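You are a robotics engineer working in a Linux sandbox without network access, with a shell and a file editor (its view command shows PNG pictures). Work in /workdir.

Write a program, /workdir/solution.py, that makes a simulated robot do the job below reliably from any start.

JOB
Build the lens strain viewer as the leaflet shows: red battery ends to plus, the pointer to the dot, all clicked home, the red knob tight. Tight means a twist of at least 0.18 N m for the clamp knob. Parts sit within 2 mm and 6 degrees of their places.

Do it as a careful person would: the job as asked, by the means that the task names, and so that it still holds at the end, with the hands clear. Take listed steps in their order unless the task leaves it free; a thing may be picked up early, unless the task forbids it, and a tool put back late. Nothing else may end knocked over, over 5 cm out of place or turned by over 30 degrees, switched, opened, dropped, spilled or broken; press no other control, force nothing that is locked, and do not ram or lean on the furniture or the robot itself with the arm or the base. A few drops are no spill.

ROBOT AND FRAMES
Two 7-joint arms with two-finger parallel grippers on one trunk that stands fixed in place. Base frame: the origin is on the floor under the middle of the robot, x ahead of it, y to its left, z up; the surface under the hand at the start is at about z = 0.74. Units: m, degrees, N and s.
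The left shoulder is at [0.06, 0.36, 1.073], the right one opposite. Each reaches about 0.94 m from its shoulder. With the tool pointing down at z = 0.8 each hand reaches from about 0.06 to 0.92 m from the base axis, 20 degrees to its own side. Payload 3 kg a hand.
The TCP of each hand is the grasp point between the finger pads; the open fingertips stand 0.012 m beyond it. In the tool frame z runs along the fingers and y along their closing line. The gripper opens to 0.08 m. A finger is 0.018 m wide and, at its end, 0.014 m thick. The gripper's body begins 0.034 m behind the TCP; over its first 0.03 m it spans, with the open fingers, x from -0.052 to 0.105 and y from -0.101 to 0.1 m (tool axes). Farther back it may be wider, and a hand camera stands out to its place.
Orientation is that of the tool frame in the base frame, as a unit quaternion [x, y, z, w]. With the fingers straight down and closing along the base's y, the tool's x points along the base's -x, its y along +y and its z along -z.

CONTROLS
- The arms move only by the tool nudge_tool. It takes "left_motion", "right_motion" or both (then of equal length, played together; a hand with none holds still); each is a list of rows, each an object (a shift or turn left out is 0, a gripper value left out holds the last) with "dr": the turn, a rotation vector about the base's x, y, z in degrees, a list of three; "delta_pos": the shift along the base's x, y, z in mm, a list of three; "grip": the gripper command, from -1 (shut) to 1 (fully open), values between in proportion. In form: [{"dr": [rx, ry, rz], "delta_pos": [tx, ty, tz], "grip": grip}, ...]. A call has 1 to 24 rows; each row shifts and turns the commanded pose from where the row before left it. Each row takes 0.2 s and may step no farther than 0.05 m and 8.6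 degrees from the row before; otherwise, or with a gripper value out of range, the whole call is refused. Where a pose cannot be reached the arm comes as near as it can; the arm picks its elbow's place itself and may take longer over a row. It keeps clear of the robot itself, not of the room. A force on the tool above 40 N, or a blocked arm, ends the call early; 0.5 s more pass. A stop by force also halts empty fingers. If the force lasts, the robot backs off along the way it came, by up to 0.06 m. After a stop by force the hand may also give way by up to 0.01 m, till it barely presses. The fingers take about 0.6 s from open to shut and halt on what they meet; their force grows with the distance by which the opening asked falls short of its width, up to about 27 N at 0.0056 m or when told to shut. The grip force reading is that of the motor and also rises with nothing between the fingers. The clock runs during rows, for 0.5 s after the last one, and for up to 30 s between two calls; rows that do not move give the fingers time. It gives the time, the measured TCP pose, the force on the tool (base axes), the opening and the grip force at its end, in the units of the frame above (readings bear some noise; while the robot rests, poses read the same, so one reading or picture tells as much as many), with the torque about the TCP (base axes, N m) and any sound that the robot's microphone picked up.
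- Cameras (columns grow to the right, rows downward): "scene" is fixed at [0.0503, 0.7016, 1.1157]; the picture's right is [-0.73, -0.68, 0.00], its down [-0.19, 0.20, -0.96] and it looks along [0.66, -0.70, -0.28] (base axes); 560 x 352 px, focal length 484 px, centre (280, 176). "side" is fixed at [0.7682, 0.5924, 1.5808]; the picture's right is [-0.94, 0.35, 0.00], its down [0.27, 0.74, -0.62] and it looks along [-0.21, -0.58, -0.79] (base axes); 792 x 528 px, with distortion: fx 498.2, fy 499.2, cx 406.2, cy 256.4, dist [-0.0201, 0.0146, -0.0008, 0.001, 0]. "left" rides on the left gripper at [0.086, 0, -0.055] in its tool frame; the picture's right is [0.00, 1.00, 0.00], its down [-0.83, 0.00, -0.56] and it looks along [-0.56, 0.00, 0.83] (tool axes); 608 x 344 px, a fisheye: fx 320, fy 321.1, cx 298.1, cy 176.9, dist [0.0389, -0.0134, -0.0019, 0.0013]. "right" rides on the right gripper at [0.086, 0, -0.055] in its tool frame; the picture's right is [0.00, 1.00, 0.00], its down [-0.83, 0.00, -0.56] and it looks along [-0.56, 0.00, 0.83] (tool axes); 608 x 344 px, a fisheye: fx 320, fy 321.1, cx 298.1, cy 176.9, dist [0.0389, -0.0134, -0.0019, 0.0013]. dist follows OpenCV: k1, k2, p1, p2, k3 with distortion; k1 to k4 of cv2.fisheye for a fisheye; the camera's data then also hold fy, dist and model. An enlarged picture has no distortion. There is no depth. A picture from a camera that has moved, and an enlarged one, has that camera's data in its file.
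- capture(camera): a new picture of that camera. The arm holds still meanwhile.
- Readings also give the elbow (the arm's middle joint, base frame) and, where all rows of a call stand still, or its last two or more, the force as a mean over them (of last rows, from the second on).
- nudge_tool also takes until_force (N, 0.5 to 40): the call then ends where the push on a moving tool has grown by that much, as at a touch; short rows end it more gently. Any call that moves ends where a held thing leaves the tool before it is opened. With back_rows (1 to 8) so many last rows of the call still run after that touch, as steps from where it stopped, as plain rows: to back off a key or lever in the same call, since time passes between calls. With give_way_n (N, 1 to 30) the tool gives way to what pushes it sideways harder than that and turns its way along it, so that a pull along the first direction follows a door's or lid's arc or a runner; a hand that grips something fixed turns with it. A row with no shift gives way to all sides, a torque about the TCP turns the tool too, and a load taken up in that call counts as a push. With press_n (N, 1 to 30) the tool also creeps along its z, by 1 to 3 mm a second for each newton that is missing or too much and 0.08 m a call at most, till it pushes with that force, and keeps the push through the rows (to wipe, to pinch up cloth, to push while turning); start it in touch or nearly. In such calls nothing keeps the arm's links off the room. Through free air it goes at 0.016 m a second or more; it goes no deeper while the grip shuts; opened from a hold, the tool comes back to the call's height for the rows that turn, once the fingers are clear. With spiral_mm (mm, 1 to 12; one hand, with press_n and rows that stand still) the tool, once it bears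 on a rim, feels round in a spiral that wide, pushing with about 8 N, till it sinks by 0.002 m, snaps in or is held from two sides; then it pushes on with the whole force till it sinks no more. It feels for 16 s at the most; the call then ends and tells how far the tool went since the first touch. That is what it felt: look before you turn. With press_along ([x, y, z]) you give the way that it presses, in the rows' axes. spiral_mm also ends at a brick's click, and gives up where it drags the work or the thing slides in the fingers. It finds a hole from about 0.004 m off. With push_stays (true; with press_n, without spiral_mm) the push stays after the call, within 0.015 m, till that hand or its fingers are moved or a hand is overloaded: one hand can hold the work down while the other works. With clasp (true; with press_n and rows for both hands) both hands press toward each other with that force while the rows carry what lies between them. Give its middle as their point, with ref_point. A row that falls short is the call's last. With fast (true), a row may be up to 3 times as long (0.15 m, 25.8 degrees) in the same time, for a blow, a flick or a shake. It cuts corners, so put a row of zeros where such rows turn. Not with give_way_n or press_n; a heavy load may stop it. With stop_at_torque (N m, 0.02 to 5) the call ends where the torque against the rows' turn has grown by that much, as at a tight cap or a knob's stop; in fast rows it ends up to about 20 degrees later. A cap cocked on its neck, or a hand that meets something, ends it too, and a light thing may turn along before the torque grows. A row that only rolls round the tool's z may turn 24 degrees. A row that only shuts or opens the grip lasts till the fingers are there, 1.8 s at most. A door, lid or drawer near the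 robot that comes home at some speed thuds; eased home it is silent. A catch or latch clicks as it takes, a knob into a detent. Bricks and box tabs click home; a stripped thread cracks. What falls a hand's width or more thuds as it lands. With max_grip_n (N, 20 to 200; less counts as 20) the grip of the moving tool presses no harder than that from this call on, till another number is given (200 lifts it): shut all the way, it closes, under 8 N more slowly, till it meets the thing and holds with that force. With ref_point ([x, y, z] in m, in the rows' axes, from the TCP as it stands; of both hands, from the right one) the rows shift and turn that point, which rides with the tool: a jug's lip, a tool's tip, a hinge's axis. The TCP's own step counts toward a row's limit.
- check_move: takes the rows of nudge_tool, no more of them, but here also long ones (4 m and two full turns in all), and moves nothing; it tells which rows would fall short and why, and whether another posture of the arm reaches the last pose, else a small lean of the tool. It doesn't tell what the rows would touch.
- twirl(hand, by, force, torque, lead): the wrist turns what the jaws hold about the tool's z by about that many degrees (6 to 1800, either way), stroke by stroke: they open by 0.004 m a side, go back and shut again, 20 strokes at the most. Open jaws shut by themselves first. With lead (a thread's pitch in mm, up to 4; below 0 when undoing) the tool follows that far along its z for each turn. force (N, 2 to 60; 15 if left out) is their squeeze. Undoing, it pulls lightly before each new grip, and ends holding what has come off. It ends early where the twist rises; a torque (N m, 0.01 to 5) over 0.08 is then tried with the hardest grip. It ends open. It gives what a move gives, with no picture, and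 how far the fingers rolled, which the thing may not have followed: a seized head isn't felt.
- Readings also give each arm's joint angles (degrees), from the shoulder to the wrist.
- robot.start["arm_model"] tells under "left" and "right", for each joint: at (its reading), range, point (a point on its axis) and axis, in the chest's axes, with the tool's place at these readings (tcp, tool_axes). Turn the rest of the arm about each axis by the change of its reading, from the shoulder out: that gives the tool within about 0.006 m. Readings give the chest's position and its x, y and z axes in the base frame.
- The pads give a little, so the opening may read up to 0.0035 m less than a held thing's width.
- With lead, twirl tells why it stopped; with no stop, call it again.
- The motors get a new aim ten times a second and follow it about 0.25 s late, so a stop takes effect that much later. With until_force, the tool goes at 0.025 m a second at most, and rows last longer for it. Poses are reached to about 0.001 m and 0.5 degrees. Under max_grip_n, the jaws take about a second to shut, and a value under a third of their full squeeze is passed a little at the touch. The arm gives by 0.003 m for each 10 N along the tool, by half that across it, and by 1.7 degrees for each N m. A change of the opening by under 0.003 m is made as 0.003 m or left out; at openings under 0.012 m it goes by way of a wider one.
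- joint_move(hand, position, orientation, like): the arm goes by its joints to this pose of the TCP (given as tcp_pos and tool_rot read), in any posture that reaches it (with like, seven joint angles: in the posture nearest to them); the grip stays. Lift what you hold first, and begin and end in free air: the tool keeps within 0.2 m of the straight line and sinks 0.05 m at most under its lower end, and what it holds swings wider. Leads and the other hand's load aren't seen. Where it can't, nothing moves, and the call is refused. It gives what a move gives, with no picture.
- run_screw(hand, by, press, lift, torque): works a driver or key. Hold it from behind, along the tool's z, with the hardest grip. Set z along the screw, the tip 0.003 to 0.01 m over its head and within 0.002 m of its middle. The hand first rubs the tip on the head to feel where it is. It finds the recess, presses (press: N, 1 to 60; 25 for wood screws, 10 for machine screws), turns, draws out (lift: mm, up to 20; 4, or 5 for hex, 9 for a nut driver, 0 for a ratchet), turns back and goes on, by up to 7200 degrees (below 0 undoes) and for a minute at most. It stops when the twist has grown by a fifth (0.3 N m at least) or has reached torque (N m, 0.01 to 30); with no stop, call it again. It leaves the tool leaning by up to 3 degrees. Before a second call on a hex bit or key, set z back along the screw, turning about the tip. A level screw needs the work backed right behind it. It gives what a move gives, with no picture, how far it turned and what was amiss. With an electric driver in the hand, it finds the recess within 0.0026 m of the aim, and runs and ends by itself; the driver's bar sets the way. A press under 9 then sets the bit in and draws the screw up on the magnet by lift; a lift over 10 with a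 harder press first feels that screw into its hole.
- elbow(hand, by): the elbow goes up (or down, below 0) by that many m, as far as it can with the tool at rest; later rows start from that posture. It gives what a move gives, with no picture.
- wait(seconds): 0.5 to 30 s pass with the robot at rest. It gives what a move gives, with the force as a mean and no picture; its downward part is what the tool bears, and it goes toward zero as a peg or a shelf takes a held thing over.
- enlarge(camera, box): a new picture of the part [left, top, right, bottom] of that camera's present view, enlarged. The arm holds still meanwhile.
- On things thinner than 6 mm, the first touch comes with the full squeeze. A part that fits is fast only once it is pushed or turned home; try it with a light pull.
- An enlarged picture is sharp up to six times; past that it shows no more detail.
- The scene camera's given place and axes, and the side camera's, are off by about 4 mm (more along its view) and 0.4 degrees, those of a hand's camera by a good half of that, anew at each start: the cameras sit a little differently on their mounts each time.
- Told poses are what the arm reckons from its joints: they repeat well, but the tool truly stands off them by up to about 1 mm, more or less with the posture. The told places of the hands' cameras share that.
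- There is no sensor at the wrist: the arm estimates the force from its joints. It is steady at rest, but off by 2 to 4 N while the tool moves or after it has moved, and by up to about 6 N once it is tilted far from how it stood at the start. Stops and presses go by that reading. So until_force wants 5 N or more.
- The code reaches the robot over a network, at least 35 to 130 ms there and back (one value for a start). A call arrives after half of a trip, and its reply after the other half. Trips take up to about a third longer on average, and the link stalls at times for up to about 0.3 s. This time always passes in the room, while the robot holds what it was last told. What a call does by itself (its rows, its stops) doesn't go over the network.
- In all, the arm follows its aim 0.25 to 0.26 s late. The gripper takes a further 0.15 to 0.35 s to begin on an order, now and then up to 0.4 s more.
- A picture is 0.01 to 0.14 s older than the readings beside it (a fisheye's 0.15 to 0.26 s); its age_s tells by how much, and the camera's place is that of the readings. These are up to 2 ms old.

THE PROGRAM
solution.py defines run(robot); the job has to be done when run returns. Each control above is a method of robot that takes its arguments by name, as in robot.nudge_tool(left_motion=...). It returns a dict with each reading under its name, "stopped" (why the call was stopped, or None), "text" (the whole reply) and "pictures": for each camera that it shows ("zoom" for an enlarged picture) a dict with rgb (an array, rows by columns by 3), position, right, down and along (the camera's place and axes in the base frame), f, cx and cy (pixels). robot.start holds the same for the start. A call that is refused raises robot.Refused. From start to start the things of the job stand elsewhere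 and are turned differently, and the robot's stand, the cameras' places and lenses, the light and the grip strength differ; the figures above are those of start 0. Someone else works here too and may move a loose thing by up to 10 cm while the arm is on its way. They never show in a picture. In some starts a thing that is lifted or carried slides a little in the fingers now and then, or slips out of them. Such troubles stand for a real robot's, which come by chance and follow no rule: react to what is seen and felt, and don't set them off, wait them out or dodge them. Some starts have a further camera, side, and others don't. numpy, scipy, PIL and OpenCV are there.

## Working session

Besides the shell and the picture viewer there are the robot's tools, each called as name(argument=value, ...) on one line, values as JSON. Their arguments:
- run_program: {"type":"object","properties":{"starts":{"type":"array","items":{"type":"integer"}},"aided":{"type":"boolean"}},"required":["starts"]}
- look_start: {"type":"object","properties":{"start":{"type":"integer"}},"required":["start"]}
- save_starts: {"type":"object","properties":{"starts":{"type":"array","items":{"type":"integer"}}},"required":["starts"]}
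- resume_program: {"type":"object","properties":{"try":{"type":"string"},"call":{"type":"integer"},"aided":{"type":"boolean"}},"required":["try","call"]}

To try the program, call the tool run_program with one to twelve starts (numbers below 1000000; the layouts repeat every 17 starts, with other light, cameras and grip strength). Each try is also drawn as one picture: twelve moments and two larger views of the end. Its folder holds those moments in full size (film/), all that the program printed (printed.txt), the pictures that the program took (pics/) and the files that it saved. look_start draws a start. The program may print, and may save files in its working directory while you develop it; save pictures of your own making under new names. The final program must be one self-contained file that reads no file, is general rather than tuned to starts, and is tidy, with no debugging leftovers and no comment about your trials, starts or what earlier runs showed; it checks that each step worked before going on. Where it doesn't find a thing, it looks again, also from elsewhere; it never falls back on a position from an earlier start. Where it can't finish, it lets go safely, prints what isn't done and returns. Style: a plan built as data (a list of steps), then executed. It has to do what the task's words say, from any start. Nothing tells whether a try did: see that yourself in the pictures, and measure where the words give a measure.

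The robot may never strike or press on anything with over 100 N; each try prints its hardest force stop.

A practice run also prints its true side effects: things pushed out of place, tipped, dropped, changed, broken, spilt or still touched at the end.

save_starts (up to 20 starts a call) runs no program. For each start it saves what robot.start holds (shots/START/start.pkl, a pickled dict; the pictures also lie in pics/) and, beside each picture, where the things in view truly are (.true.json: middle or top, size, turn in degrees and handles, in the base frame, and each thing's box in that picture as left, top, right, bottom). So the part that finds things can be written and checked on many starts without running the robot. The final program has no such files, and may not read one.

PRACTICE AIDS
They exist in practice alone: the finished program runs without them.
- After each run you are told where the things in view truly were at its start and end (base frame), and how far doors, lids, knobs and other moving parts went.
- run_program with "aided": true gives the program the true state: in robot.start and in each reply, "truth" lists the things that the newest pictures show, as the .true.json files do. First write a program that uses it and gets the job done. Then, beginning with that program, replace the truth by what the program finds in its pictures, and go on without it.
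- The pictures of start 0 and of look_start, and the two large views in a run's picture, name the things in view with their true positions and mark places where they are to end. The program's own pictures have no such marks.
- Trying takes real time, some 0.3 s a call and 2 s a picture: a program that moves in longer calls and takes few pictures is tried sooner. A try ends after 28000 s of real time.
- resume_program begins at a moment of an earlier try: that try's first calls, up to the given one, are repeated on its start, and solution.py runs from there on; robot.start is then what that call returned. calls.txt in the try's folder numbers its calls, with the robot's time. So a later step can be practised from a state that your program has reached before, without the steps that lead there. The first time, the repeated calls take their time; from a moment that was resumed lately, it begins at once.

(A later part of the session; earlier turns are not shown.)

```bash
cd /workdir; python3 - <<'E'
import json,glob
for s in range(17):
    things={}
    print('--- start',s, [f.split('_')[-1] for f in sorted(glob.glob(f'shots/{s}/pics/*.png'))])
    seen=[]
    for f in sorted(glob.glob(f'shots/{s}/pics/*.true.json')):
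        for t in json.load(open(f))['things']:
            k=(t['name'],tuple(t['centre']))
            if k not in things: things[k]=t
    for k in sorted(things):
        t=things[k]
        print('  %-32s'%t['name'],t['centre'],t['size'],t['yaw'],t['tilt'],t['foot_top_z'], {a:b for a,b in t.items() if a not in('name','centre','size','yaw','tilt','foot_top_z','box')} or '')
E
```

```text
--- start 0 ['left.png', 'right.png', 'scene.png', 'side.png']
  battery                          [0.496, 0.246, 0.747] [0.05, 0.014, 0.015] -68.0 172 [0.739, 0.755] 
  battery                          [0.527, 0.183, 0.759] [0.05, 0.014, 0.015] -126.0 9 [0.751, 0.767] 
  battery cover                    [0.625, 0.266, 0.761] [0.118, 0.056, 0.018] 72.0 0 [0.752, 0.769] 
  clamp knob                       [0.673, -0.139, 0.75] [0.028, 0.028, 0.015] 157.0 24 [0.736, 0.764] 
  diffuser cup                     [0.573, -0.337, 0.766] [0.046, 0.046, 0.028] 91.0 0 [0.752, 0.78] 
  dimmer knob                      [0.643, -0.341, 0.76] [0.024, 0.024, 0.016] -157.0 0 [0.752, 0.768] 
  eyepiece                         [0.738, -0.425, 0.762] [0.048, 0.048, 0.028] 6.0 82 [0.729, 0.795] 
  filter arm                       [0.724, 0.327, 0.771] [0.11, 0.056, 0.024] -90.0 0 [0.759, 0.783] 
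  lamp module                      [0.814, -0.254, 0.751] [0.026, 0.026, 0.022] -55.0 180 [0.74, 0.762] 
  left strain viewer parts board   [0.649, 0.285, 0.755] [0.25, 0.25, 0.03] -90.0 0 [0.74, 0.77] 
  right strain viewer parts board  [0.645, -0.278, 0.75] [0.25, 0.25, 0.02] -85.0 0 [0.74, 0.76] 
  square column                    [0.719, 0.205, 0.821] [0.024, 0.024, 0.135] -90.0 0 [0.754, 0.889] 
  teal filter ring                 [0.618, -0.41, 0.757] [0.055, 0.055, 0.013] 25.0 25 [0.736, 0.778] 
  viewer housing                   [0.679, 0.005, 0.764] [0.18, 0.138, 0.048] -90.0 0 [0.74, 0.788] 
  yellow filter ring               [0.768, -0.153, 0.757] [0.052, 0.052, 0.019] -171.0 25 [0.736, 0.778] 
--- start 1 ['left.png', 'right.png', 'scene.png', 'side.png']
  battery                          [0.612, 0.119, 0.747] [0.05, 0.014, 0.015] -52.0 124 [0.737, 0.757] 
  battery                          [0.661, 0.478, 0.747] [0.05, 0.014, 0.015] -167.0 144 [0.737, 0.757] 
  battery cover                    [0.468, 0.42, 0.757] [0.118, 0.056, 0.018] -167.0 22 [0.738, 0.776] 
  clamp knob                       [0.599, -0.171, 0.759] [0.028, 0.028, 0.015] -160.0 0 [0.752, 0.767] 
  diffuser cup                     [0.459, -0.328, 0.761] [0.046, 0.046, 0.028] -111.0 21 [0.737, 0.785] 
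  dimmer knob                      [0.542, -0.212, 0.76] [0.024, 0.024, 0.016] 66.0 0 [0.752, 0.768] 
  eyepiece                         [0.672, -0.314, 0.766] [0.048, 0.048, 0.028] 33.0 0 [0.752, 0.78] 
  filter arm                       [0.674, 0.327, 0.771] [0.11, 0.056, 0.024] -90.0 0 [0.759, 0.783] 
  lamp module                      [0.663, -0.472, 0.751] [0.026, 0.026, 0.022] -85.0 180 [0.74, 0.762] 
  left strain viewer parts board   [0.599, 0.285, 0.755] [0.25, 0.25, 0.03] -90.0 0 [0.74, 0.77] 
  right strain viewer parts board  [0.599, -0.275, 0.75] [0.25, 0.25, 0.02] -90.0 0 [0.74, 0.76] 
  square column                    [0.669, 0.205, 0.821] [0.024, 0.024, 0.135] -90.0 0 [0.754, 0.889] 
  teal filter ring                 [0.566, -0.407, 0.756] [0.055, 0.055, 0.013] -48.0 22 [0.736, 0.776] 
  viewer housing                   [0.629, 0.005, 0.764] [0.18, 0.138, 0.048] -90.0 0 [0.74, 0.788] 
  yellow filter ring               [0.476, -0.198, 0.761] [0.052, 0.052, 0.019] 21.0 0 [0.752, 0.771] 
--- start 2 ['left.png', 'right.png', 'scene.png', 'side.png']
  battery                          [0.468, 0.324, 0.759] [0.05, 0.014, 0.015] -6.0 0 [0.752, 0.766] 
  battery                          [0.502, 0.216, 0.759] [0.05, 0.014, 0.015] 44.0 0 [0.752, 0.766] 
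  battery cover                    [0.529, 0.451, 0.761] [0.118, 0.056, 0.018] 84.0 0 [0.752, 0.769] 
  clamp knob                       [0.638, -0.119, 0.759] [0.028, 0.028, 0.015] -112.0 0 [0.752, 0.767] 
  diffuser cup                     [0.484, -0.28, 0.766] [0.046, 0.046, 0.028] -83.0 0 [0.752, 0.78] 
  dimmer knob                      [0.543, -0.123, 0.76] [0.024, 0.024, 0.016] 76.0 0 [0.752, 0.768] 
  eyepiece                         [0.559, -0.331, 0.766] [0.048, 0.048, 0.028] -139.0 0 [0.752, 0.78] 
  filter arm                       [0.629, 0.385, 0.771] [0.11, 0.056, 0.024] -81.0 0 [0.759, 0.783] 
  lamp module                      [0.72, -0.161, 0.763] [0.026, 0.026, 0.022] -149.0 0 [0.752, 0.774] 
  left strain viewer parts board   [0.561, 0.332, 0.755] [0.25, 0.25, 0.03] -81.0 0 [0.74, 0.77] 
  right strain viewer parts board  [0.588, -0.221, 0.75] [0.25, 0.25, 0.02] -101.0 0 [0.74, 0.76] 
  square column                    [0.642, 0.263, 0.821] [0.024, 0.024, 0.135] -81.0 0 [0.754, 0.889] 
  strain viewer leaflet            [0.916, 0.104, 0.873] [0.42, 0.193, 0.265] -72.0 0 [0.74, 1.005] 
  teal filter ring                 [0.684, -0.302, 0.758] [0.055, 0.055, 0.013] 110.0 0 [0.752, 0.765] 
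  viewer housing                   [0.629, 0.055, 0.764] [0.18, 0.138, 0.048] -90.0 0 [0.74, 0.788] 
  yellow filter ring               [0.466, -0.152, 0.758] [0.052, 0.052, 0.019] -170.0 31 [0.733, 0.783] 
--- start 3 ['left.png', 'right.png', 'scene.png', 'side.png']
  battery                          [0.543, 0.159, 0.747] [0.05, 0.014, 0.015] 164.0 44 [0.737, 0.757] 
  battery                          [0.681, 0.227, 0.747] [0.05, 0.014, 0.015] -77.0 134 [0.737, 0.758] 
  battery cover                    [0.45, 0.398, 0.761] [0.118, 0.056, 0.018] 63.0 0 [0.752, 0.769] 
  clamp knob                       [0.366, -0.291, 0.753] [0.028, 0.028, 0.015] 108.0 58 [0.732, 0.773] 
  diffuser cup                     [0.503, -0.243, 0.766] [0.046, 0.046, 0.028] 7.0 0 [0.752, 0.78] 
  dimmer knob                      [0.555, -0.188, 0.76] [0.024, 0.024, 0.016] 24.0 0 [0.752, 0.768] 
  eyepiece                         [0.462, -0.138, 0.766] [0.048, 0.048, 0.028] 30.0 0 [0.752, 0.78] 
  filter arm                       [0.556, 0.378, 0.771] [0.11, 0.056, 0.024] -88.0 0 [0.759, 0.783] 
  lamp module                      [0.575, -0.049, 0.751] [0.026, 0.026, 0.022] 64.0 180 [0.74, 0.762] 
  left strain viewer parts board   [0.482, 0.333, 0.755] [0.25, 0.25, 0.03] -88.0 0 [0.74, 0.77] 
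  right strain viewer parts board  [0.499, -0.225, 0.75] [0.25, 0.25, 0.02] -90.0 0 [0.74, 0.76] 
  square column                    [0.556, 0.256, 0.821] [0.024, 0.024, 0.135] -88.0 0 [0.754, 0.889] 
  strain viewer leaflet            [0.83, 0.136, 0.873] [0.42, 0.193, 0.265] -76.0 0 [0.74, 1.005] 
  teal filter ring                 [0.527, -0.356, 0.756] [0.055, 0.055, 0.013] 130.0 23 [0.735, 0.777] 
  viewer housing                   [0.529, 0.055, 0.764] [0.18, 0.138, 0.048] -90.0 0 [0.74, 0.788] 
  yellow filter ring               [0.44, -0.348, 0.761] [0.052, 0.052, 0.019] -22.0 0 [0.752, 0.771] 
--- start 4 ['left.png', 'right.png', 'scene.png', 'side.png']
  battery                          [0.516, 0.271, 0.759] [0.05, 0.014, 0.015] -151.0 0 [0.752, 0.766] 
  battery                          [0.518, 0.325, 0.759] [0.05, 0.014, 0.015] -168.0 0 [0.752, 0.766] 
  battery cover                    [0.513, 0.11, 0.761] [0.118, 0.056, 0.018] -156.0 0 [0.752, 0.769] 
  clamp knob                       [0.705, -0.256, 0.759] [0.028, 0.028, 0.015] 59.0 0 [0.752, 0.767] 
  diffuser cup                     [0.491, -0.305, 0.766] [0.046, 0.046, 0.028] 104.0 0 [0.752, 0.78] 
  dimmer knob                      [0.705, -0.186, 0.752] [0.024, 0.024, 0.016] -3.0 90 [0.737, 0.767] 
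  eyepiece                         [0.649, -0.453, 0.766] [0.048, 0.048, 0.028] 77.0 0 [0.752, 0.78] 
  filter arm                       [0.626, 0.254, 0.771] [0.11, 0.056, 0.024] -86.0 0 [0.759, 0.783] 
  lamp module                      [0.61, -0.381, 0.763] [0.026, 0.026, 0.022] 51.0 0 [0.752, 0.774] 
  left strain viewer parts board   [0.554, 0.207, 0.755] [0.25, 0.25, 0.03] -86.0 0 [0.74, 0.77] 
  right strain viewer parts board  [0.605, -0.333, 0.75] [0.25, 0.25, 0.02] -91.0 0 [0.74, 0.76] 
  square column                    [0.63, 0.132, 0.821] [0.024, 0.024, 0.135] -86.0 0 [0.754, 0.889] 
  teal filter ring                 [0.474, -0.387, 0.757] [0.055, 0.055, 0.013] 112.0 24 [0.736, 0.777] 
  viewer housing                   [0.629, -0.045, 0.764] [0.18, 0.138, 0.048] -90.0 0 [0.74, 0.788] 
  yellow filter ring               [0.472, -0.21, 0.756] [0.052, 0.052, 0.019] 108.0 21 [0.734, 0.778] 
--- start 5 ['left.png', 'right.png', 'scene.png', 'side.png']
  battery                          [0.362, 0.401, 0.747] [0.05, 0.014, 0.015] -139.0 27 [0.737, 0.757] 
  battery                          [0.509, 0.149, 0.747] [0.05, 0.014, 0.015] 37.0 109 [0.738, 0.756] 
  battery cover                    [0.529, 0.314, 0.761] [0.118, 0.056, 0.018] -91.0 0 [0.752, 0.769] 
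  clamp knob                       [0.462, -0.155, 0.759] [0.028, 0.028, 0.015] 92.0 0 [0.752, 0.767] 
  diffuser cup                     [0.637, -0.341, 0.766] [0.046, 0.046, 0.028] 43.0 0 [0.752, 0.78] 
  dimmer knob                      [0.433, -0.112, 0.752] [0.024, 0.024, 0.016] 83.0 90 [0.737, 0.767] 
  eyepiece                         [0.535, -0.221, 0.766] [0.048, 0.048, 0.028] 80.0 0 [0.752, 0.78] 
  filter arm                       [0.602, 0.416, 0.771] [0.11, 0.056, 0.024] -85.0 0 [0.759, 0.783] 
  lamp module                      [0.527, -0.11, 0.763] [0.026, 0.026, 0.022] -58.0 0 [0.752, 0.774] 
  left strain viewer parts board   [0.531, 0.368, 0.755] [0.25, 0.25, 0.03] -85.0 0 [0.74, 0.77] 
  right strain viewer parts board  [0.567, -0.219, 0.75] [0.25, 0.25, 0.02] -96.0 0 [0.74, 0.76] 
  square column                    [0.608, 0.294, 0.821] [0.024, 0.024, 0.135] -85.0 0 [0.754, 0.889] 
  strain viewer leaflet            [0.836, -0.067, 0.873] [0.42, 0.193, 0.265] -95.0 0 [0.74, 1.005] 
  teal filter ring                 [0.482, -0.317, 0.758] [0.055, 0.055, 0.013] 75.0 0 [0.752, 0.765] 
  viewer housing                   [0.579, 0.055, 0.764] [0.18, 0.138, 0.048] -90.0 0 [0.74, 0.788] 
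  yellow filter ring               [0.669, -0.214, 0.761] [0.052, 0.052, 0.019] -155.0 0 [0.752, 0.771] 
--- start 6 ['left.png', 'right.png', 'scene.png', 'side.png']
  battery                          [0.54, 0.376, 0.759] [0.05, 0.014, 0.015] 133.0 0 [0.752, 0.766] 
  battery                          [0.79, 0.368, 0.747] [0.05, 0.014, 0.015] -48.0 9 [0.739, 0.756] 
  battery cover                    [0.514, 0.236, 0.761] [0.118, 0.056, 0.018] 172.0 0 [0.752, 0.769] 
  clamp knob                       [0.64, -0.256, 0.759] [0.028, 0.028, 0.015] -125.0 0 [0.752, 0.767] 
  diffuser cup                     [0.524, -0.21, 0.766] [0.046, 0.046, 0.028] -120.0 0 [0.752, 0.78] 
  dimmer knob                      [0.59, -0.084, 0.752] [0.024, 0.024, 0.016] -3.0 90 [0.739, 0.765] 
  eyepiece                         [0.6, -0.32, 0.766] [0.048, 0.048, 0.028] -87.0 0 [0.752, 0.78] 
  filter arm                       [0.657, 0.412, 0.771] [0.11, 0.056, 0.024] -83.0 0 [0.759, 0.783] 
  lamp module                      [0.514, -0.122, 0.762] [0.026, 0.026, 0.022] -93.0 32 [0.745, 0.778] 
  left strain viewer parts board   [0.588, 0.361, 0.755] [0.25, 0.25, 0.03] -83.0 0 [0.74, 0.77] 
  right strain viewer parts board  [0.575, -0.226, 0.75] [0.25, 0.25, 0.02] -93.0 0 [0.74, 0.76] 
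  square column                    [0.667, 0.29, 0.821] [0.024, 0.024, 0.135] -83.0 0 [0.754, 0.889] 
  strain viewer leaflet            [0.919, 0.011, 0.873] [0.42, 0.193, 0.265] -97.0 0 [0.74, 1.005] 
  teal filter ring                 [0.491, -0.329, 0.758] [0.055, 0.055, 0.013] 85.0 0 [0.752, 0.765] 
  viewer housing                   [0.629, 0.055, 0.764] [0.18, 0.138, 0.048] -90.0 0 [0.74, 0.788] 
  yellow filter ring               [0.713, -0.174, 0.757] [0.052, 0.052, 0.019] -49.0 27 [0.732, 0.782] 
--- start 7 ['left.png', 'right.png', 'scene.png', 'side.png']
  battery                          [0.442, 0.171, 0.759] [0.05, 0.014, 0.015] 34.0 0 [0.752, 0.767] 
  battery                          [0.69, 0.249, 0.747] [0.05, 0.014, 0.015] -98.0 175 [0.74, 0.755] 
  battery cover                    [0.52, 0.297, 0.761] [0.118, 0.056, 0.018] 110.0 0 [0.752, 0.769] 
  clamp knob                       [0.528, -0.215, 0.759] [0.028, 0.028, 0.015] -147.0 0 [0.752, 0.767] 
  diffuser cup                     [0.493, -0.413, 0.761] [0.046, 0.046, 0.028] -90.0 20 [0.74, 0.782] 
  dimmer knob                      [0.677, -0.258, 0.76] [0.024, 0.024, 0.016] 134.0 0 [0.752, 0.768] 
  eyepiece                         [0.662, -0.388, 0.766] [0.048, 0.048, 0.028] 97.0 0 [0.752, 0.78] 
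  filter arm                       [0.615, 0.323, 0.771] [0.11, 0.056, 0.024] -95.0 0 [0.759, 0.783] 
  lamp module                      [0.41, -0.154, 0.751] [0.026, 0.026, 0.022] 137.0 180 [0.74, 0.762] 
  left strain viewer parts board   [0.537, 0.287, 0.755] [0.25, 0.25, 0.03] -95.0 0 [0.74, 0.77] 
  right strain viewer parts board  [0.571, -0.269, 0.75] [0.25, 0.25, 0.02] -88.0 0 [0.74, 0.76] 
  square column                    [0.6, 0.202, 0.821] [0.024, 0.024, 0.135] -95.0 0 [0.754, 0.889] 
  strain viewer leaflet            [0.885, 0.079, 0.873] [0.42, 0.193, 0.265] -97.0 0 [0.74, 1.005] 
  teal filter ring                 [0.581, -0.393, 0.758] [0.055, 0.055, 0.013] 117.0 0 [0.752, 0.765] 
  viewer housing                   [0.579, 0.005, 0.764] [0.18, 0.138, 0.048] -90.0 0 [0.74, 0.788] 
  yellow filter ring               [0.567, -0.309, 0.761] [0.052, 0.052, 0.019] 123.0 0 [0.752, 0.771] 
--- start 8 ['left.png', 'right.png', 'scene.png', 'side.png']
  battery                          [0.517, 0.164, 0.759] [0.05, 0.014, 0.015] -41.0 0 [0.752, 0.766] 
  battery                          [0.596, 0.18, 0.759] [0.05, 0.014, 0.015] -66.0 0 [0.752, 0.766] 
  battery cover                    [0.563, 0.311, 0.761] [0.118, 0.056, 0.018] -90.0 0 [0.752, 0.769] 
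  clamp knob                       [0.602, -0.265, 0.759] [0.028, 0.028, 0.015] -118.0 0 [0.752, 0.767] 
  diffuser cup                     [0.5, -0.228, 0.766] [0.046, 0.046, 0.028] -151.0 0 [0.752, 0.78] 
  dimmer knob                      [0.668, -0.254, 0.76] [0.024, 0.024, 0.016] -24.0 0 [0.752, 0.768] 
  eyepiece                         [0.593, -0.37, 0.766] [0.048, 0.048, 0.028] 167.0 0 [0.752, 0.78] 
  filter arm                       [0.654, 0.303, 0.771] [0.11, 0.056, 0.024] -90.0 0 [0.759, 0.783] 
  lamp module                      [0.771, -0.21, 0.751] [0.026, 0.026, 0.022] -159.0 180 [0.74, 0.762] 
  left strain viewer parts board   [0.579, 0.261, 0.755] [0.25, 0.25, 0.03] -90.0 0 [0.74, 0.77] 
  right strain viewer parts board  [0.595, -0.279, 0.75] [0.25, 0.25, 0.02] -93.0 0 [0.74, 0.76] 
  square column                    [0.649, 0.181, 0.821] [0.024, 0.024, 0.135] -90.0 0 [0.754, 0.889] 
  teal filter ring                 [0.678, -0.387, 0.758] [0.055, 0.055, 0.013] 148.0 0 [0.752, 0.765] 
  viewer housing                   [0.629, 0.005, 0.764] [0.18, 0.138, 0.048] -90.0 0 [0.74, 0.788] 
  yellow filter ring               [0.496, -0.342, 0.761] [0.052, 0.052, 0.019] 0.0 0 [0.752, 0.771] 
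--- start 9 ['left.png', 'right.png', 'scene.png', 'side.png']
  battery                          [0.421, 0.364, 0.759] [0.05, 0.014, 0.015] 147.0 9 [0.751, 0.767] 
  battery                          [0.516, 0.182, 0.759] [0.05, 0.014, 0.015] -178.0 9 [0.751, 0.767] 
  battery cover                    [0.526, 0.273, 0.761] [0.118, 0.056, 0.018] -101.0 0 [0.752, 0.769] 
  clamp knob                       [0.502, -0.193, 0.759] [0.028, 0.028, 0.015] 171.0 0 [0.752, 0.767] 
  diffuser cup                     [0.436, -0.214, 0.766] [0.046, 0.046, 0.028] -91.0 0 [0.752, 0.78] 
  dimmer knob                      [0.651, -0.213, 0.76] [0.024, 0.024, 0.016] -105.0 0 [0.752, 0.768] 
  eyepiece                         [0.576, -0.187, 0.766] [0.048, 0.048, 0.028] -7.0 0 [0.752, 0.78] 
  filter arm                       [0.617, 0.314, 0.771] [0.11, 0.056, 0.024] -92.0 0 [0.759, 0.783] 
  lamp module                      [0.654, -0.35, 0.763] [0.026, 0.026, 0.022] 135.0 0 [0.752, 0.774] 
  left strain viewer parts board   [0.541, 0.274, 0.755] [0.25, 0.25, 0.03] -92.0 0 [0.74, 0.77] 
  right strain viewer parts board  [0.55, -0.254, 0.75] [0.25, 0.25, 0.02] -91.0 0 [0.74, 0.76] 
  square column                    [0.608, 0.192, 0.821] [0.024, 0.024, 0.135] -92.0 0 [0.754, 0.889] 
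  strain viewer leaflet            [0.882, -0.069, 0.873] [0.42, 0.193, 0.265] -106.0 0 [0.74, 1.005] 
  teal filter ring                 [0.454, -0.339, 0.758] [0.055, 0.055, 0.013] -135.0 0 [0.752, 0.765] 
  viewer housing                   [0.579, 0.005, 0.764] [0.18, 0.138, 0.048] -90.0 0 [0.74, 0.788] 
  yellow filter ring               [0.55, -0.387, 0.758] [0.052, 0.052, 0.019] -177.0 31 [0.736, 0.781] 
--- start 10 ['left.png', 'right.png', 'scene.png', 'side.png']
  battery                          [0.378, 0.18, 0.759] [0.05, 0.014, 0.015] 43.0 9 [0.751, 0.767] 
  battery                          [0.461, 0.093, 0.759] [0.05, 0.014, 0.015] 147.0 9 [0.751, 0.767] 
  battery cover                    [0.472, 0.266, 0.761] [0.118, 0.056, 0.018] -92.0 0 [0.752, 0.769] 
  clamp knob                       [0.405, -0.242, 0.75] [0.028, 0.028, 0.015] 4.0 23 [0.737, 0.763] 
  diffuser cup                     [0.358, -0.37, 0.76] [0.046, 0.046, 0.028] 88.0 18 [0.74, 0.781] 
  dimmer knob                      [0.485, -0.504, 0.76] [0.024, 0.024, 0.016] 60.0 0 [0.752, 0.768] 
  eyepiece                         [0.521, -0.413, 0.766] [0.048, 0.048, 0.028] -16.0 0 [0.752, 0.78] 
  filter arm                       [0.561, 0.255, 0.771] [0.11, 0.056, 0.024] -92.0 0 [0.759, 0.783] 
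  lamp module                      [0.487, -0.199, 0.753] [0.026, 0.026, 0.022] 31.0 90 [0.737, 0.768] 
  left strain viewer parts board   [0.485, 0.216, 0.755] [0.25, 0.25, 0.03] -92.0 0 [0.74, 0.77] 
  right strain viewer parts board  [0.503, -0.381, 0.75] [0.25, 0.25, 0.02] -91.0 0 [0.74, 0.76] 
  square column                    [0.553, 0.134, 0.821] [0.024, 0.024, 0.135] -92.0 0 [0.754, 0.889] 
  strain viewer leaflet            [0.813, -0.085, 0.873] [0.42, 0.193, 0.265] -75.0 0 [0.74, 1.005] 
  teal filter ring                 [0.38, -0.442, 0.758] [0.055, 0.055, 0.013] 70.0 0 [0.752, 0.765] 
  viewer housing                   [0.529, -0.095, 0.764] [0.18, 0.138, 0.048] -90.0 0 [0.74, 0.788] 
  yellow filter ring               [0.621, -0.404, 0.761] [0.052, 0.052, 0.019] 4.0 0 [0.752, 0.771] 
--- start 11 ['left.png', 'right.png', 'scene.png', 'side.png']
  battery                          [0.541, 0.386, 0.759] [0.05, 0.014, 0.015] 9.0 9 [0.751, 0.767] 
  battery                          [0.703, 0.159, 0.755] [0.05, 0.014, 0.015] -95.0 25 [0.738, 0.773] 
  battery cover                    [0.48, 0.171, 0.761] [0.118, 0.056, 0.018] 173.0 0 [0.752, 0.769] 
  clamp knob                       [0.721, -0.206, 0.759] [0.028, 0.028, 0.015] -175.0 0 [0.752, 0.767] 
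  diffuser cup                     [0.637, -0.206, 0.766] [0.046, 0.046, 0.028] -147.0 0 [0.752, 0.78] 
  dimmer knob                      [0.647, -0.407, 0.752] [0.024, 0.024, 0.016] 178.0 90 [0.739, 0.765] 
  eyepiece                         [0.534, -0.379, 0.766] [0.048, 0.048, 0.028] -163.0 0 [0.752, 0.78] 
  filter arm                       [0.64, 0.332, 0.771] [0.11, 0.056, 0.024] -84.0 0 [0.759, 0.783] 
  lamp module                      [0.572, -0.161, 0.763] [0.026, 0.026, 0.022] -162.0 0 [0.752, 0.774] 
  left strain viewer parts board   [0.57, 0.283, 0.755] [0.25, 0.25, 0.03] -84.0 0 [0.74, 0.77] 
  right strain viewer parts board  [0.611, -0.269, 0.75] [0.25, 0.25, 0.02] -92.0 0 [0.74, 0.76] 
  square column                    [0.647, 0.21, 0.821] [0.024, 0.024, 0.135] -84.0 0 [0.754, 0.889] 
  strain viewer leaflet            [0.896, -0.026, 0.873] [0.42, 0.193, 0.265] -97.0 0 [0.74, 1.005] 
  teal filter ring                 [0.541, -0.228, 0.758] [0.055, 0.055, 0.013] 174.0 0 [0.752, 0.765] 
  viewer housing                   [0.629, 0.005, 0.764] [0.18, 0.138, 0.048] -90.0 0 [0.74, 0.788] 
  yellow filter ring               [0.683, -0.327, 0.761] [0.052, 0.052, 0.019] -122.0 0 [0.752, 0.771] 
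--- start 12 ['left.png', 'right.png', 'scene.png', 'side.png']
  battery                          [0.442, 0.435, 0.759] [0.05, 0.014, 0.015] 14.0 98 [0.751, 0.767] 
  battery                          [0.456, 0.237, 0.759] [0.05, 0.014, 0.015] -52.0 0 [0.752, 0.767] 
  battery cover                    [0.522, 0.395, 0.761] [0.118, 0.056, 0.018] -102.0 0 [0.752, 0.769] 
  clamp knob                       [0.685, -0.156, 0.75] [0.028, 0.028, 0.015] 39.0 24 [0.735, 0.765] 
  diffuser cup                     [0.586, -0.086, 0.762] [0.046, 0.046, 0.028] 61.0 22 [0.737, 0.786] 
  dimmer knob                      [0.432, -0.183, 0.76] [0.024, 0.024, 0.016] -72.0 0 [0.752, 0.768] 
  eyepiece                         [0.409, -0.268, 0.76] [0.048, 0.048, 0.028] -22.0 28 [0.733, 0.787] 
  filter arm                       [0.609, 0.369, 0.771] [0.11, 0.056, 0.024] -102.0 0 [0.759, 0.783] 
  lamp module                      [0.478, -0.249, 0.763] [0.026, 0.026, 0.022] -116.0 0 [0.752, 0.774] 
  left strain viewer parts board   [0.527, 0.343, 0.755] [0.25, 0.25, 0.03] -102.0 0 [0.74, 0.77] 
  right strain viewer parts board  [0.549, -0.225, 0.75] [0.25, 0.25, 0.02] -90.0 0 [0.74, 0.76] 
  square column                    [0.579, 0.25, 0.821] [0.024, 0.024, 0.135] -102.0 0 [0.754, 0.889] 
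  teal filter ring                 [0.648, -0.248, 0.758] [0.055, 0.055, 0.013] 133.0 0 [0.752, 0.765] 
  viewer housing                   [0.579, 0.055, 0.764] [0.18, 0.138, 0.048] -90.0 0 [0.74, 0.788] 
  yellow filter ring               [0.546, -0.18, 0.761] [0.052, 0.052, 0.019] -90.0 0 [0.752, 0.771] 
--- start 13 ['left.png', 'right.png', 'scene.png', 'side.png']
  battery                          [0.443, 0.247, 0.759] [0.05, 0.014, 0.015] 34.0 0 [0.752, 0.766] 
  battery                          [0.557, 0.23, 0.747] [0.05, 0.014, 0.015] 86.0 0 [0.74, 0.754] 
  battery cover                    [0.317, 0.282, 0.761] [0.118, 0.056, 0.018] -28.0 0 [0.752, 0.769] 
  clamp knob                       [0.432, -0.107, 0.759] [0.028, 0.028, 0.015] 40.0 0 [0.752, 0.767] 
  diffuser cup                     [0.409, -0.288, 0.766] [0.046, 0.046, 0.028] -69.0 0 [0.752, 0.78] 
  dimmer knob                      [0.404, -0.35, 0.76] [0.024, 0.024, 0.016] 177.0 0 [0.752, 0.768] 
  eyepiece                         [0.571, -0.149, 0.76] [0.048, 0.048, 0.028] -90.0 29 [0.734, 0.786] 
  filter arm                       [0.513, 0.372, 0.771] [0.11, 0.056, 0.024] -96.0 0 [0.759, 0.783] 
  lamp module                      [0.345, -0.16, 0.764] [0.026, 0.026, 0.022] -80.0 0 [0.753, 0.775] 
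  left strain viewer parts board   [0.434, 0.339, 0.755] [0.25, 0.25, 0.03] -96.0 0 [0.74, 0.77] 
  right strain viewer parts board  [0.444, -0.229, 0.75] [0.25, 0.25, 0.02] -80.0 0 [0.74, 0.76] 
  square column                    [0.494, 0.252, 0.821] [0.024, 0.024, 0.135] -96.0 0 [0.754, 0.889] 
  strain viewer leaflet            [0.719, -0.006, 0.873] [0.42, 0.193, 0.265] -94.0 0 [0.74, 1.005] 
  teal filter ring                 [0.519, -0.318, 0.758] [0.055, 0.055, 0.013] 79.0 0 [0.752, 0.765] 
  viewer housing                   [0.479, 0.055, 0.764] [0.18, 0.138, 0.048] -90.0 0 [0.74, 0.788] 
  yellow filter ring               [0.451, -0.194, 0.761] [0.052, 0.052, 0.019] 26.0 0 [0.752, 0.771] 
--- start 14 ['left.png', 'right.png', 'scene.png', 'side.png']
  battery                          [0.469, 0.171, 0.759] [0.05, 0.014, 0.015] 161.0 0 [0.752, 0.766] 
  battery                          [0.654, 0.156, 0.759] [0.05, 0.014, 0.015] -174.0 0 [0.752, 0.766] 
  battery cover                    [0.492, 0.313, 0.761] [0.118, 0.056, 0.018] -49.0 0 [0.752, 0.769] 
  clamp knob                       [0.676, -0.198, 0.754] [0.028, 0.028, 0.015] -86.0 90 [0.734, 0.774] 
  diffuser cup                     [0.561, -0.241, 0.766] [0.046, 0.046, 0.028] -11.0 0 [0.752, 0.78] 
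  dimmer knob                      [0.683, -0.278, 0.752] [0.024, 0.024, 0.016] -84.0 90 [0.735, 0.769] 
  eyepiece                         [0.562, -0.465, 0.76] [0.048, 0.048, 0.028] 66.0 31 [0.732, 0.789] 
  filter arm                       [0.604, 0.316, 0.771] [0.11, 0.056, 0.024] -84.0 0 [0.759, 0.783] 
  lamp module                      [0.427, -0.221, 0.763] [0.026, 0.026, 0.022] 146.0 0 [0.752, 0.774] 
  left strain viewer parts board   [0.534, 0.266, 0.755] [0.25, 0.25, 0.03] -84.0 0 [0.74, 0.77] 
  right strain viewer parts board  [0.547, -0.327, 0.75] [0.25, 0.25, 0.02] -85.0 0 [0.74, 0.76] 
  square column                    [0.612, 0.194, 0.821] [0.024, 0.024, 0.135] -84.0 0 [0.754, 0.889] 
  strain viewer leaflet            [0.803, -0.011, 0.873] [0.42, 0.193, 0.265] -91.0 0 [0.74, 1.005] 
  teal filter ring                 [0.476, -0.446, 0.758] [0.055, 0.055, 0.013] 124.0 0 [0.752, 0.765] 
  viewer housing                   [0.579, -0.045, 0.764] [0.18, 0.138, 0.048] -90.0 0 [0.74, 0.788] 
  yellow filter ring               [0.549, -0.327, 0.761] [0.052, 0.052, 0.019] -50.0 0 [0.752, 0.771] 
--- start 15 ['left.png', 'right.png', 'scene.png', 'side.png']
  battery                          [0.493, 0.228, 0.759] [0.05, 0.014, 0.015] -28.0 0 [0.752, 0.766] 
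  battery                          [0.704, 0.276, 0.759] [0.05, 0.014, 0.015] 171.0 0 [0.752, 0.766] 
  battery cover                    [0.559, 0.413, 0.761] [0.118, 0.056, 0.018] -111.0 0 [0.752, 0.769] 
  clamp knob                       [0.634, -0.108, 0.759] [0.028, 0.028, 0.015] -72.0 0 [0.752, 0.767] 
  diffuser cup                     [0.489, -0.202, 0.766] [0.046, 0.046, 0.028] 102.0 0 [0.752, 0.78] 
  dimmer knob                      [0.735, -0.285, 0.753] [0.024, 0.024, 0.016] 45.0 43 [0.736, 0.77] 
  eyepiece                         [0.669, -0.274, 0.766] [0.048, 0.048, 0.028] -44.0 0 [0.752, 0.78] 
  filter arm                       [0.655, 0.381, 0.771] [0.11, 0.056, 0.024] -88.0 0 [0.759, 0.783] 
  lamp module                      [0.713, -0.196, 0.763] [0.026, 0.026, 0.022] 19.0 0 [0.752, 0.774] 
  left strain viewer parts board   [0.581, 0.336, 0.755] [0.25, 0.25, 0.03] -88.0 0 [0.74, 0.77] 
  right strain viewer parts board  [0.599, -0.225, 0.75] [0.25, 0.25, 0.02] -90.0 0 [0.74, 0.76] 
  square column                    [0.654, 0.259, 0.821] [0.024, 0.024, 0.135] -88.0 0 [0.754, 0.889] 
  teal filter ring                 [0.467, -0.317, 0.756] [0.055, 0.055, 0.013] -93.0 22 [0.739, 0.773] 
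  viewer housing                   [0.629, 0.055, 0.764] [0.18, 0.138, 0.048] -90.0 0 [0.74, 0.788] 
  yellow filter ring               [0.71, -0.093, 0.757] [0.052, 0.052, 0.019] -88.0 27 [0.735, 0.78] 
--- start 16 ['left.png', 'right.png', 'scene.png', 'side.png']
  battery                          [0.467, 0.23, 0.759] [0.05, 0.014, 0.015] 159.0 0 [0.752, 0.766] 
  battery                          [0.548, 0.188, 0.759] [0.05, 0.014, 0.015] -11.0 0 [0.752, 0.766] 
  battery cover                    [0.566, 0.368, 0.761] [0.118, 0.056, 0.018] 89.0 0 [0.752, 0.769] 
  clamp knob                       [0.465, -0.206, 0.753] [0.028, 0.028, 0.015] 127.0 56 [0.732, 0.773] 
  diffuser cup                     [0.685, -0.373, 0.766] [0.046, 0.046, 0.028] 72.0 0 [0.752, 0.78] 
  dimmer knob                      [0.462, -0.273, 0.753] [0.024, 0.024, 0.016] -158.0 44 [0.739, 0.768] 
  eyepiece                         [0.608, -0.382, 0.766] [0.048, 0.048, 0.028] -123.0 0 [0.752, 0.78] 
  filter arm                       [0.648, 0.316, 0.771] [0.11, 0.056, 0.024] -92.0 0 [0.759, 0.783] 
  lamp module                      [0.754, -0.27, 0.753] [0.026, 0.026, 0.022] -52.0 90 [0.737, 0.768] 
  left strain viewer parts board   [0.572, 0.277, 0.755] [0.25, 0.25, 0.03] -92.0 0 [0.74, 0.77] 
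  right strain viewer parts board  [0.599, -0.275, 0.75] [0.25, 0.25, 0.02] -90.0 0 [0.74, 0.76] 
  square column                    [0.639, 0.194, 0.821] [0.024, 0.024, 0.135] -92.0 0 [0.754, 0.889] 
  teal filter ring                 [0.542, -0.146, 0.758] [0.055, 0.055, 0.013] -68.0 25 [0.737, 0.779] 
  viewer housing                   [0.629, 0.005, 0.764] [0.18, 0.138, 0.048] -90.0 0 [0.74, 0.788] 
  yellow filter ring               [0.543, -0.289, 0.761] [0.052, 0.052, 0.019] 55.0 0 [0.752, 0.771] 
```

```bash
cd /workdir; mkdir -p dev; cat > dev/base.py <<'E'
import numpy as np, cv2, pickle
from scipy.spatial.transform import Rotation as Rot
class H:
    def __init__(s, robot):
        s.r=robot; s.last=robot.start
    def pose(s,h):
        return np.array(s.last[h+'_tcp_pos']), Rot.from_quat(s.last[h+'_tool_rot'])
    def go(s,h,p,R=None,grip=None,**kw):
        p0,R0=s.pose(h)
        R=R0 if R is None else R
        d=(np.array(p)-p0)*1000; rv=(R*R0.inv()).as_rotvec(degrees=True)
        n=int(max(1,np.ceil(np.linalg.norm(d)/45),np.ceil(np.linalg.norm(rv)/8)))
        row={'delta_pos':list(d/n),'dr':list(rv/n)}
        if grip is not None: row['grip']=grip
        while n>0:
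            k=min(n,24); n-=k
            s.last=s.r.nudge_tool(**{h+'_motion':[row]*k},**kw)
        return s.last
def toolR(yaw=0,pitch=0):
    return Rot.from_euler('z',yaw,degrees=True)*Rot.from_euler('y',pitch,degrees=True)*Rot.from_quat([0,1,0,0])
def save(name,pic):
    cv2.imwrite(name+'.png',pic['rgb'][:,:,::-1])
E
cat dev/base.py > solution.py; cat >> solution.py <<'E'
def run(robot):
    h=H(robot)
    r=h.go('left',[0.70,0.02,1.02],toolR(0,-20))
    print(r['text']); print(r.keys(), r['pictures'].keys())
    r=robot.capture(camera='left')
    print(r['text'])
    for k,box in enumerate([[150,100,450,344],[0,0,608,344]]):
        r=robot.enlarge(camera='left',box=box)
        print(r['text']); p=r['pictures']['zoom']; print({a:(b.shape if a=='rgb' else b) for a,b in p.items()})
    h.go('left',[0.6,0.25,1.05],toolR(0,0))
    r=robot.enlarge(camera='scene',box=[100,70,300,230])
    print(r['text']); p=r['pictures']['zoom']; print({a:(b.shape if a=='rgb' else b) for a,b in p.items()})
    r=robot.enlarge(camera='side',box=[290,225,410,340])
    print(r['text']); p=r['pictures']['zoom']; print({a:(b.shape if a=='rgb' else b) for a,b in p.items()})
E
```

```text
(no output)
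```

run_program(starts=[0], aided=true)

```text
start 0: the program ran to its end; ended at 6 s after 7 calls; force stops 0; side effects: none; picture: runs/002_start0/film.png
truly, at the start (base frame, m): diffuser cup middle [0.573, -0.337, 0.766], turned 91.0 degrees; teal filter ring middle [0.618, -0.41, 0.757], turned 25.0 degrees; filter arm middle [0.724, 0.327, 0.771], turned -90.0 degrees; yellow filter ring middle [0.768, -0.153, 0.757], turned -171.0 degrees; eyepiece middle [0.738, -0.425, 0.762], turned 6.0 degrees; battery middle [0.496, 0.246, 0.747], turned -68.0 degrees; battery middle [0.527, 0.183, 0.759], turned -126.0 degrees; battery cover middle [0.625, 0.266, 0.761], turned 72.0 degrees; lamp module middle [0.814, -0.254, 0.751], turned -55.0 degrees; square column middle [0.719, 0.205, 0.821], turned -90.0 degrees; clamp knob middle [0.673, -0.139, 0.75], turned 157.0 degrees; dimmer knob middle [0.643, -0.341, 0.76], turned -157.0 degrees; right strain viewer parts board middle [0.645, -0.278, 0.75], turned -85.0 degrees; left strain viewer parts board middle [0.649, 0.285, 0.755], turned -90.0 degrees; viewer housing middle [0.679, 0.005, 0.764], turned -90.0 degrees
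truly, at the end (base frame, m): diffuser cup middle [0.573, -0.337, 0.766], turned 91.0 degrees; teal filter ring middle [0.618, -0.41, 0.757], turned 25.0 degrees; filter arm middle [0.724, 0.327, 0.771], turned -90.0 degrees; yellow filter ring middle [0.768, -0.153, 0.757], turned -171.0 degrees; eyepiece middle [0.738, -0.425, 0.762], turned 6.0 degrees; battery middle [0.496, 0.246, 0.747], turned -68.0 degrees; battery middle [0.527, 0.183, 0.759], turned -126.0 degrees; battery cover middle [0.625, 0.266, 0.761], turned 72.0 degrees; lamp module middle [0.814, -0.254, 0.751], turned -55.0 degrees; square column middle [0.719, 0.205, 0.821], turned -90.0 degrees; clamp knob middle [0.673, -0.139, 0.75], turned 157.0 degrees; dimmer knob middle [0.643, -0.341, 0.76], turned -157.0 degrees; left strain viewer parts board middle [0.649, 0.285, 0.755], turned -90.0 degrees; right strain viewer parts board middle [0.645, -0.278, 0.75], turned -85.0 degrees; viewer housing middle [0.679, 0.005, 0.764], turned -90.0 degrees
clock: 2.8
left_tcp_pos: [0.6996, 0.0204, 1.0208]
left_tool_rot: [0.001, 0.985, 0.001, 0.174]
left_force: [0.3, -2.3, 0.0]
left_moment: [0.21, -0.08, 0.24]
left_finger_gap: 0.08
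left_finger_force: 0.1
left_joint angles: [19.1, 25.8, 11.9, 96.1, -22.1, 43.1, 43.2]
left_elbow: [0.2529, 0.2749, 1.3228]
right_tcp_pos: [0.512, -0.2735, 1.0509]
right_tool_rot: [0.0, 1.0, 0.0, 0.0]
right_force: [0.1, -1.2, 0.1]
right_moment: [0.03, 0.01, 0.01]
right_finger_gap: 0.08
right_finger_force: 0.0
right_joint angles: [6.3, -13.6, 4.4, 136.8, 1.2, 56.8, 9.8]
right_elbow: [0.0649, -0.3529, 1.399]
left joints allow a turn about the tool's z of: [270.0, -80.0]
chest position: [-0.0001, 0.0001, 1.0731]
chest axes: [[1.0, 0.0, -0.0001], [0.0, 1.0, 0.0001], [0.0001, -0.0001, 1.0]]
dict_keys(['stopped', 'text', 'clock', 'left_tcp_pos', 'left_tool_rot', 'left_force', 'left_moment', 'left_finger_gap', 'left_finger_force', 'left_joint angles', 'left_elbow', 'right_tcp_pos', 'right_tool_rot', 'right_force', 'right_moment', 'right_finger_gap', 'right_finger_force', 'right_joint angles', 'right_elbow', "left joints allow a turn about the tool's z of", 'chest position', 'chest axes', 'truth', 'pictures']) dict_keys([])
taken
1.72 times; it has an f, cx and cy of its own
{'position': array([0.6013, 0.0201, 1.0428]), 'right': array([0.0011, 1.    , 0.0041]), 'down': array([ 0.5851, -0.0041,  0.811 ]), 'along': array([ 0.811 ,  0.0016, -0.5851]), 'f': 550.5, 'cx': 299.4, 'cy': 206.8, 'age_s': 0.22, 'rgb': (608, 608, 3)}
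0.60 times; it has an f, cx and cy of its own
{'position': array([0.6013, 0.0201, 1.0428]), 'right': array([0.0011, 1.    , 0.0042]), 'down': array([ 0.5851, -0.0041,  0.811 ]), 'along': array([ 0.811 ,  0.0016, -0.5851]), 'f': 192.2, 'cx': 291.3, 'cy': 310.5, 'age_s': 0.244, 'rgb': (608, 608, 3)}
2.20 times; it has an f, cx and cy of its own
{'position': array([0.0503, 0.7016, 1.1157]), 'right': array([-0.7295, -0.684 ,  0.    ]), 'down': array([-0.1896,  0.2022, -0.9608]), 'along': array([ 0.6572, -0.7009, -0.2772]), 'f': 1063.8, 'cx': 456.0, 'cy': 233.2, 'age_s': 0.02, 'rgb': (352, 560, 3)}
4.56 times; it has an f, cx and cy of its own
{'position': array([0.7682, 0.5924, 1.5808]), 'right': array([-0.9374,  0.3484,  0.    ]), 'down': array([ 0.2743,  0.738 , -0.6166]), 'along': array([-0.2148, -0.578 , -0.7873]), 'f': 2269.7, 'cx': 652.6, 'cy': 142.7, 'age_s': 0.05, 'rgb': (524, 792, 3)}
```

```bash
cd /workdir; ls -R runs; cat runs/002_start0/calls.txt
```

```text
runs:
002_start0

runs/002_start0:
calls.txt
film
film.png
pics
printed.txt
solution.py

runs/002_start0/film:
00_0s.png
01_0s.png
02_0s.png
03_6s.png
04_6s.png
05_6s.png
06_6s.png
07_6s.png
08_6s.png
09_6s.png
10_6s.png
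11_6s.png

runs/002_start0/pics:
000_left.json
000_left.png
000_right.json
000_right.png
000_scene.json
000_scene.png
000_side.json
000_side.png
002_left.json
002_left.png
003_zoom.json
003_zoom.png
004_zoom.json
004_zoom.png
007_zoom.json
007_zoom.png
008_zoom.json
008_zoom.png
1 2.8 s nudge_tool
2 2.9 s capture
3 3.0 s enlarge
4 3.1 s enlarge
5 5.6 s nudge_tool
6 5.7 s enlarge
7 5.8 s enlarge
```

View /workdir/runs/002_start0/pics/004_zoom.png

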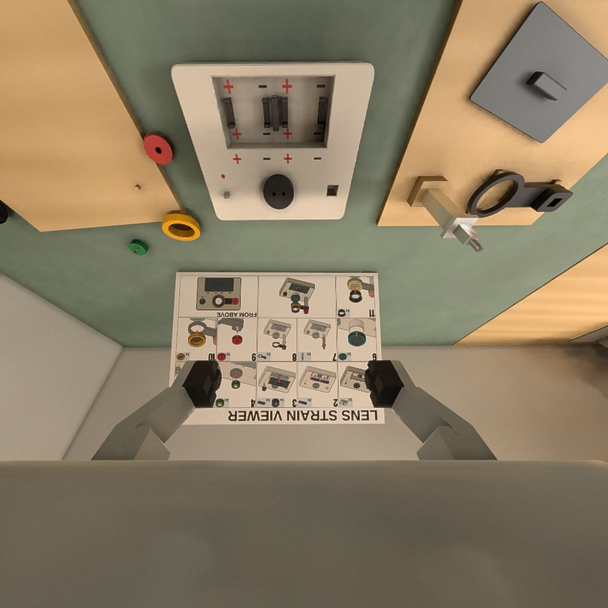

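View /workdir/runs/002_start0/pics/007_zoom.png

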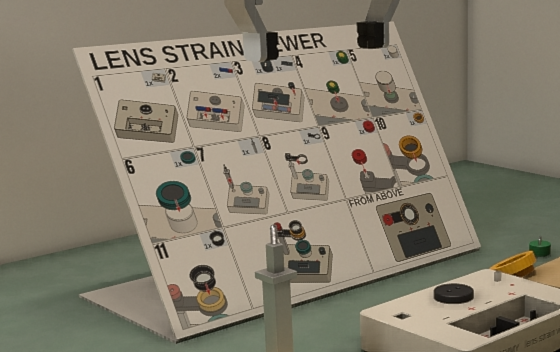

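View /workdir/runs/002_start0/pics/008_zoom.png

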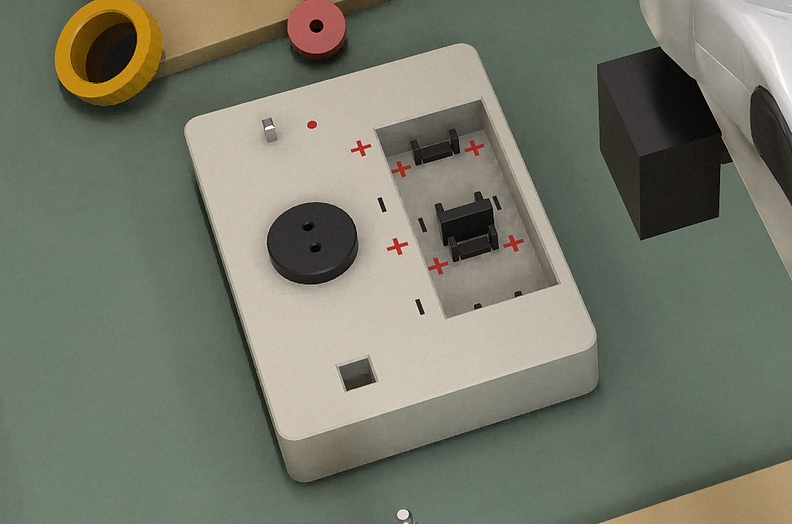

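```bash
cd /workdir; cat dev/base.py > solution.py; cat >> solution.py <<'E'
def proj(pic,P):
    d=np.array(P)-pic['position']
    x,y,z=d@pic['right'],d@pic['down'],d@pic['along']
    if pic.get('model')=='fisheye':
        r=np.hypot(x,y); th=np.arctan2(r,z); k=pic['dist']
        td=th*(1+k[0]*th**2+k[1]*th**4+k[2]*th**6+k[3]*th**8)
        return pic['cx']+pic['f']*td*x/r, pic['cy']+pic['fy']*td*y/r
    return pic['cx']+pic['f']*x/z, pic['cy']+pic['f']*y/z
def run(robot):
    h=H(robot)
    r=h.go('left',[0.74,0.02,1.06],toolR(0,-30))
    r=robot.capture(camera='left')
    for t in r['truth']: print(t)
    k=0
    for y in (130,190,250):
        for x in (170,260,350):
            r=robot.enlarge(camera='left',box=[x,y,x+100,y+80])
            p=r['pictures']['zoom']; print(r['text'],{a:(b.shape if a=='rgb' else b) for a,b in p.items()})
E
```

```text
(no output)
```

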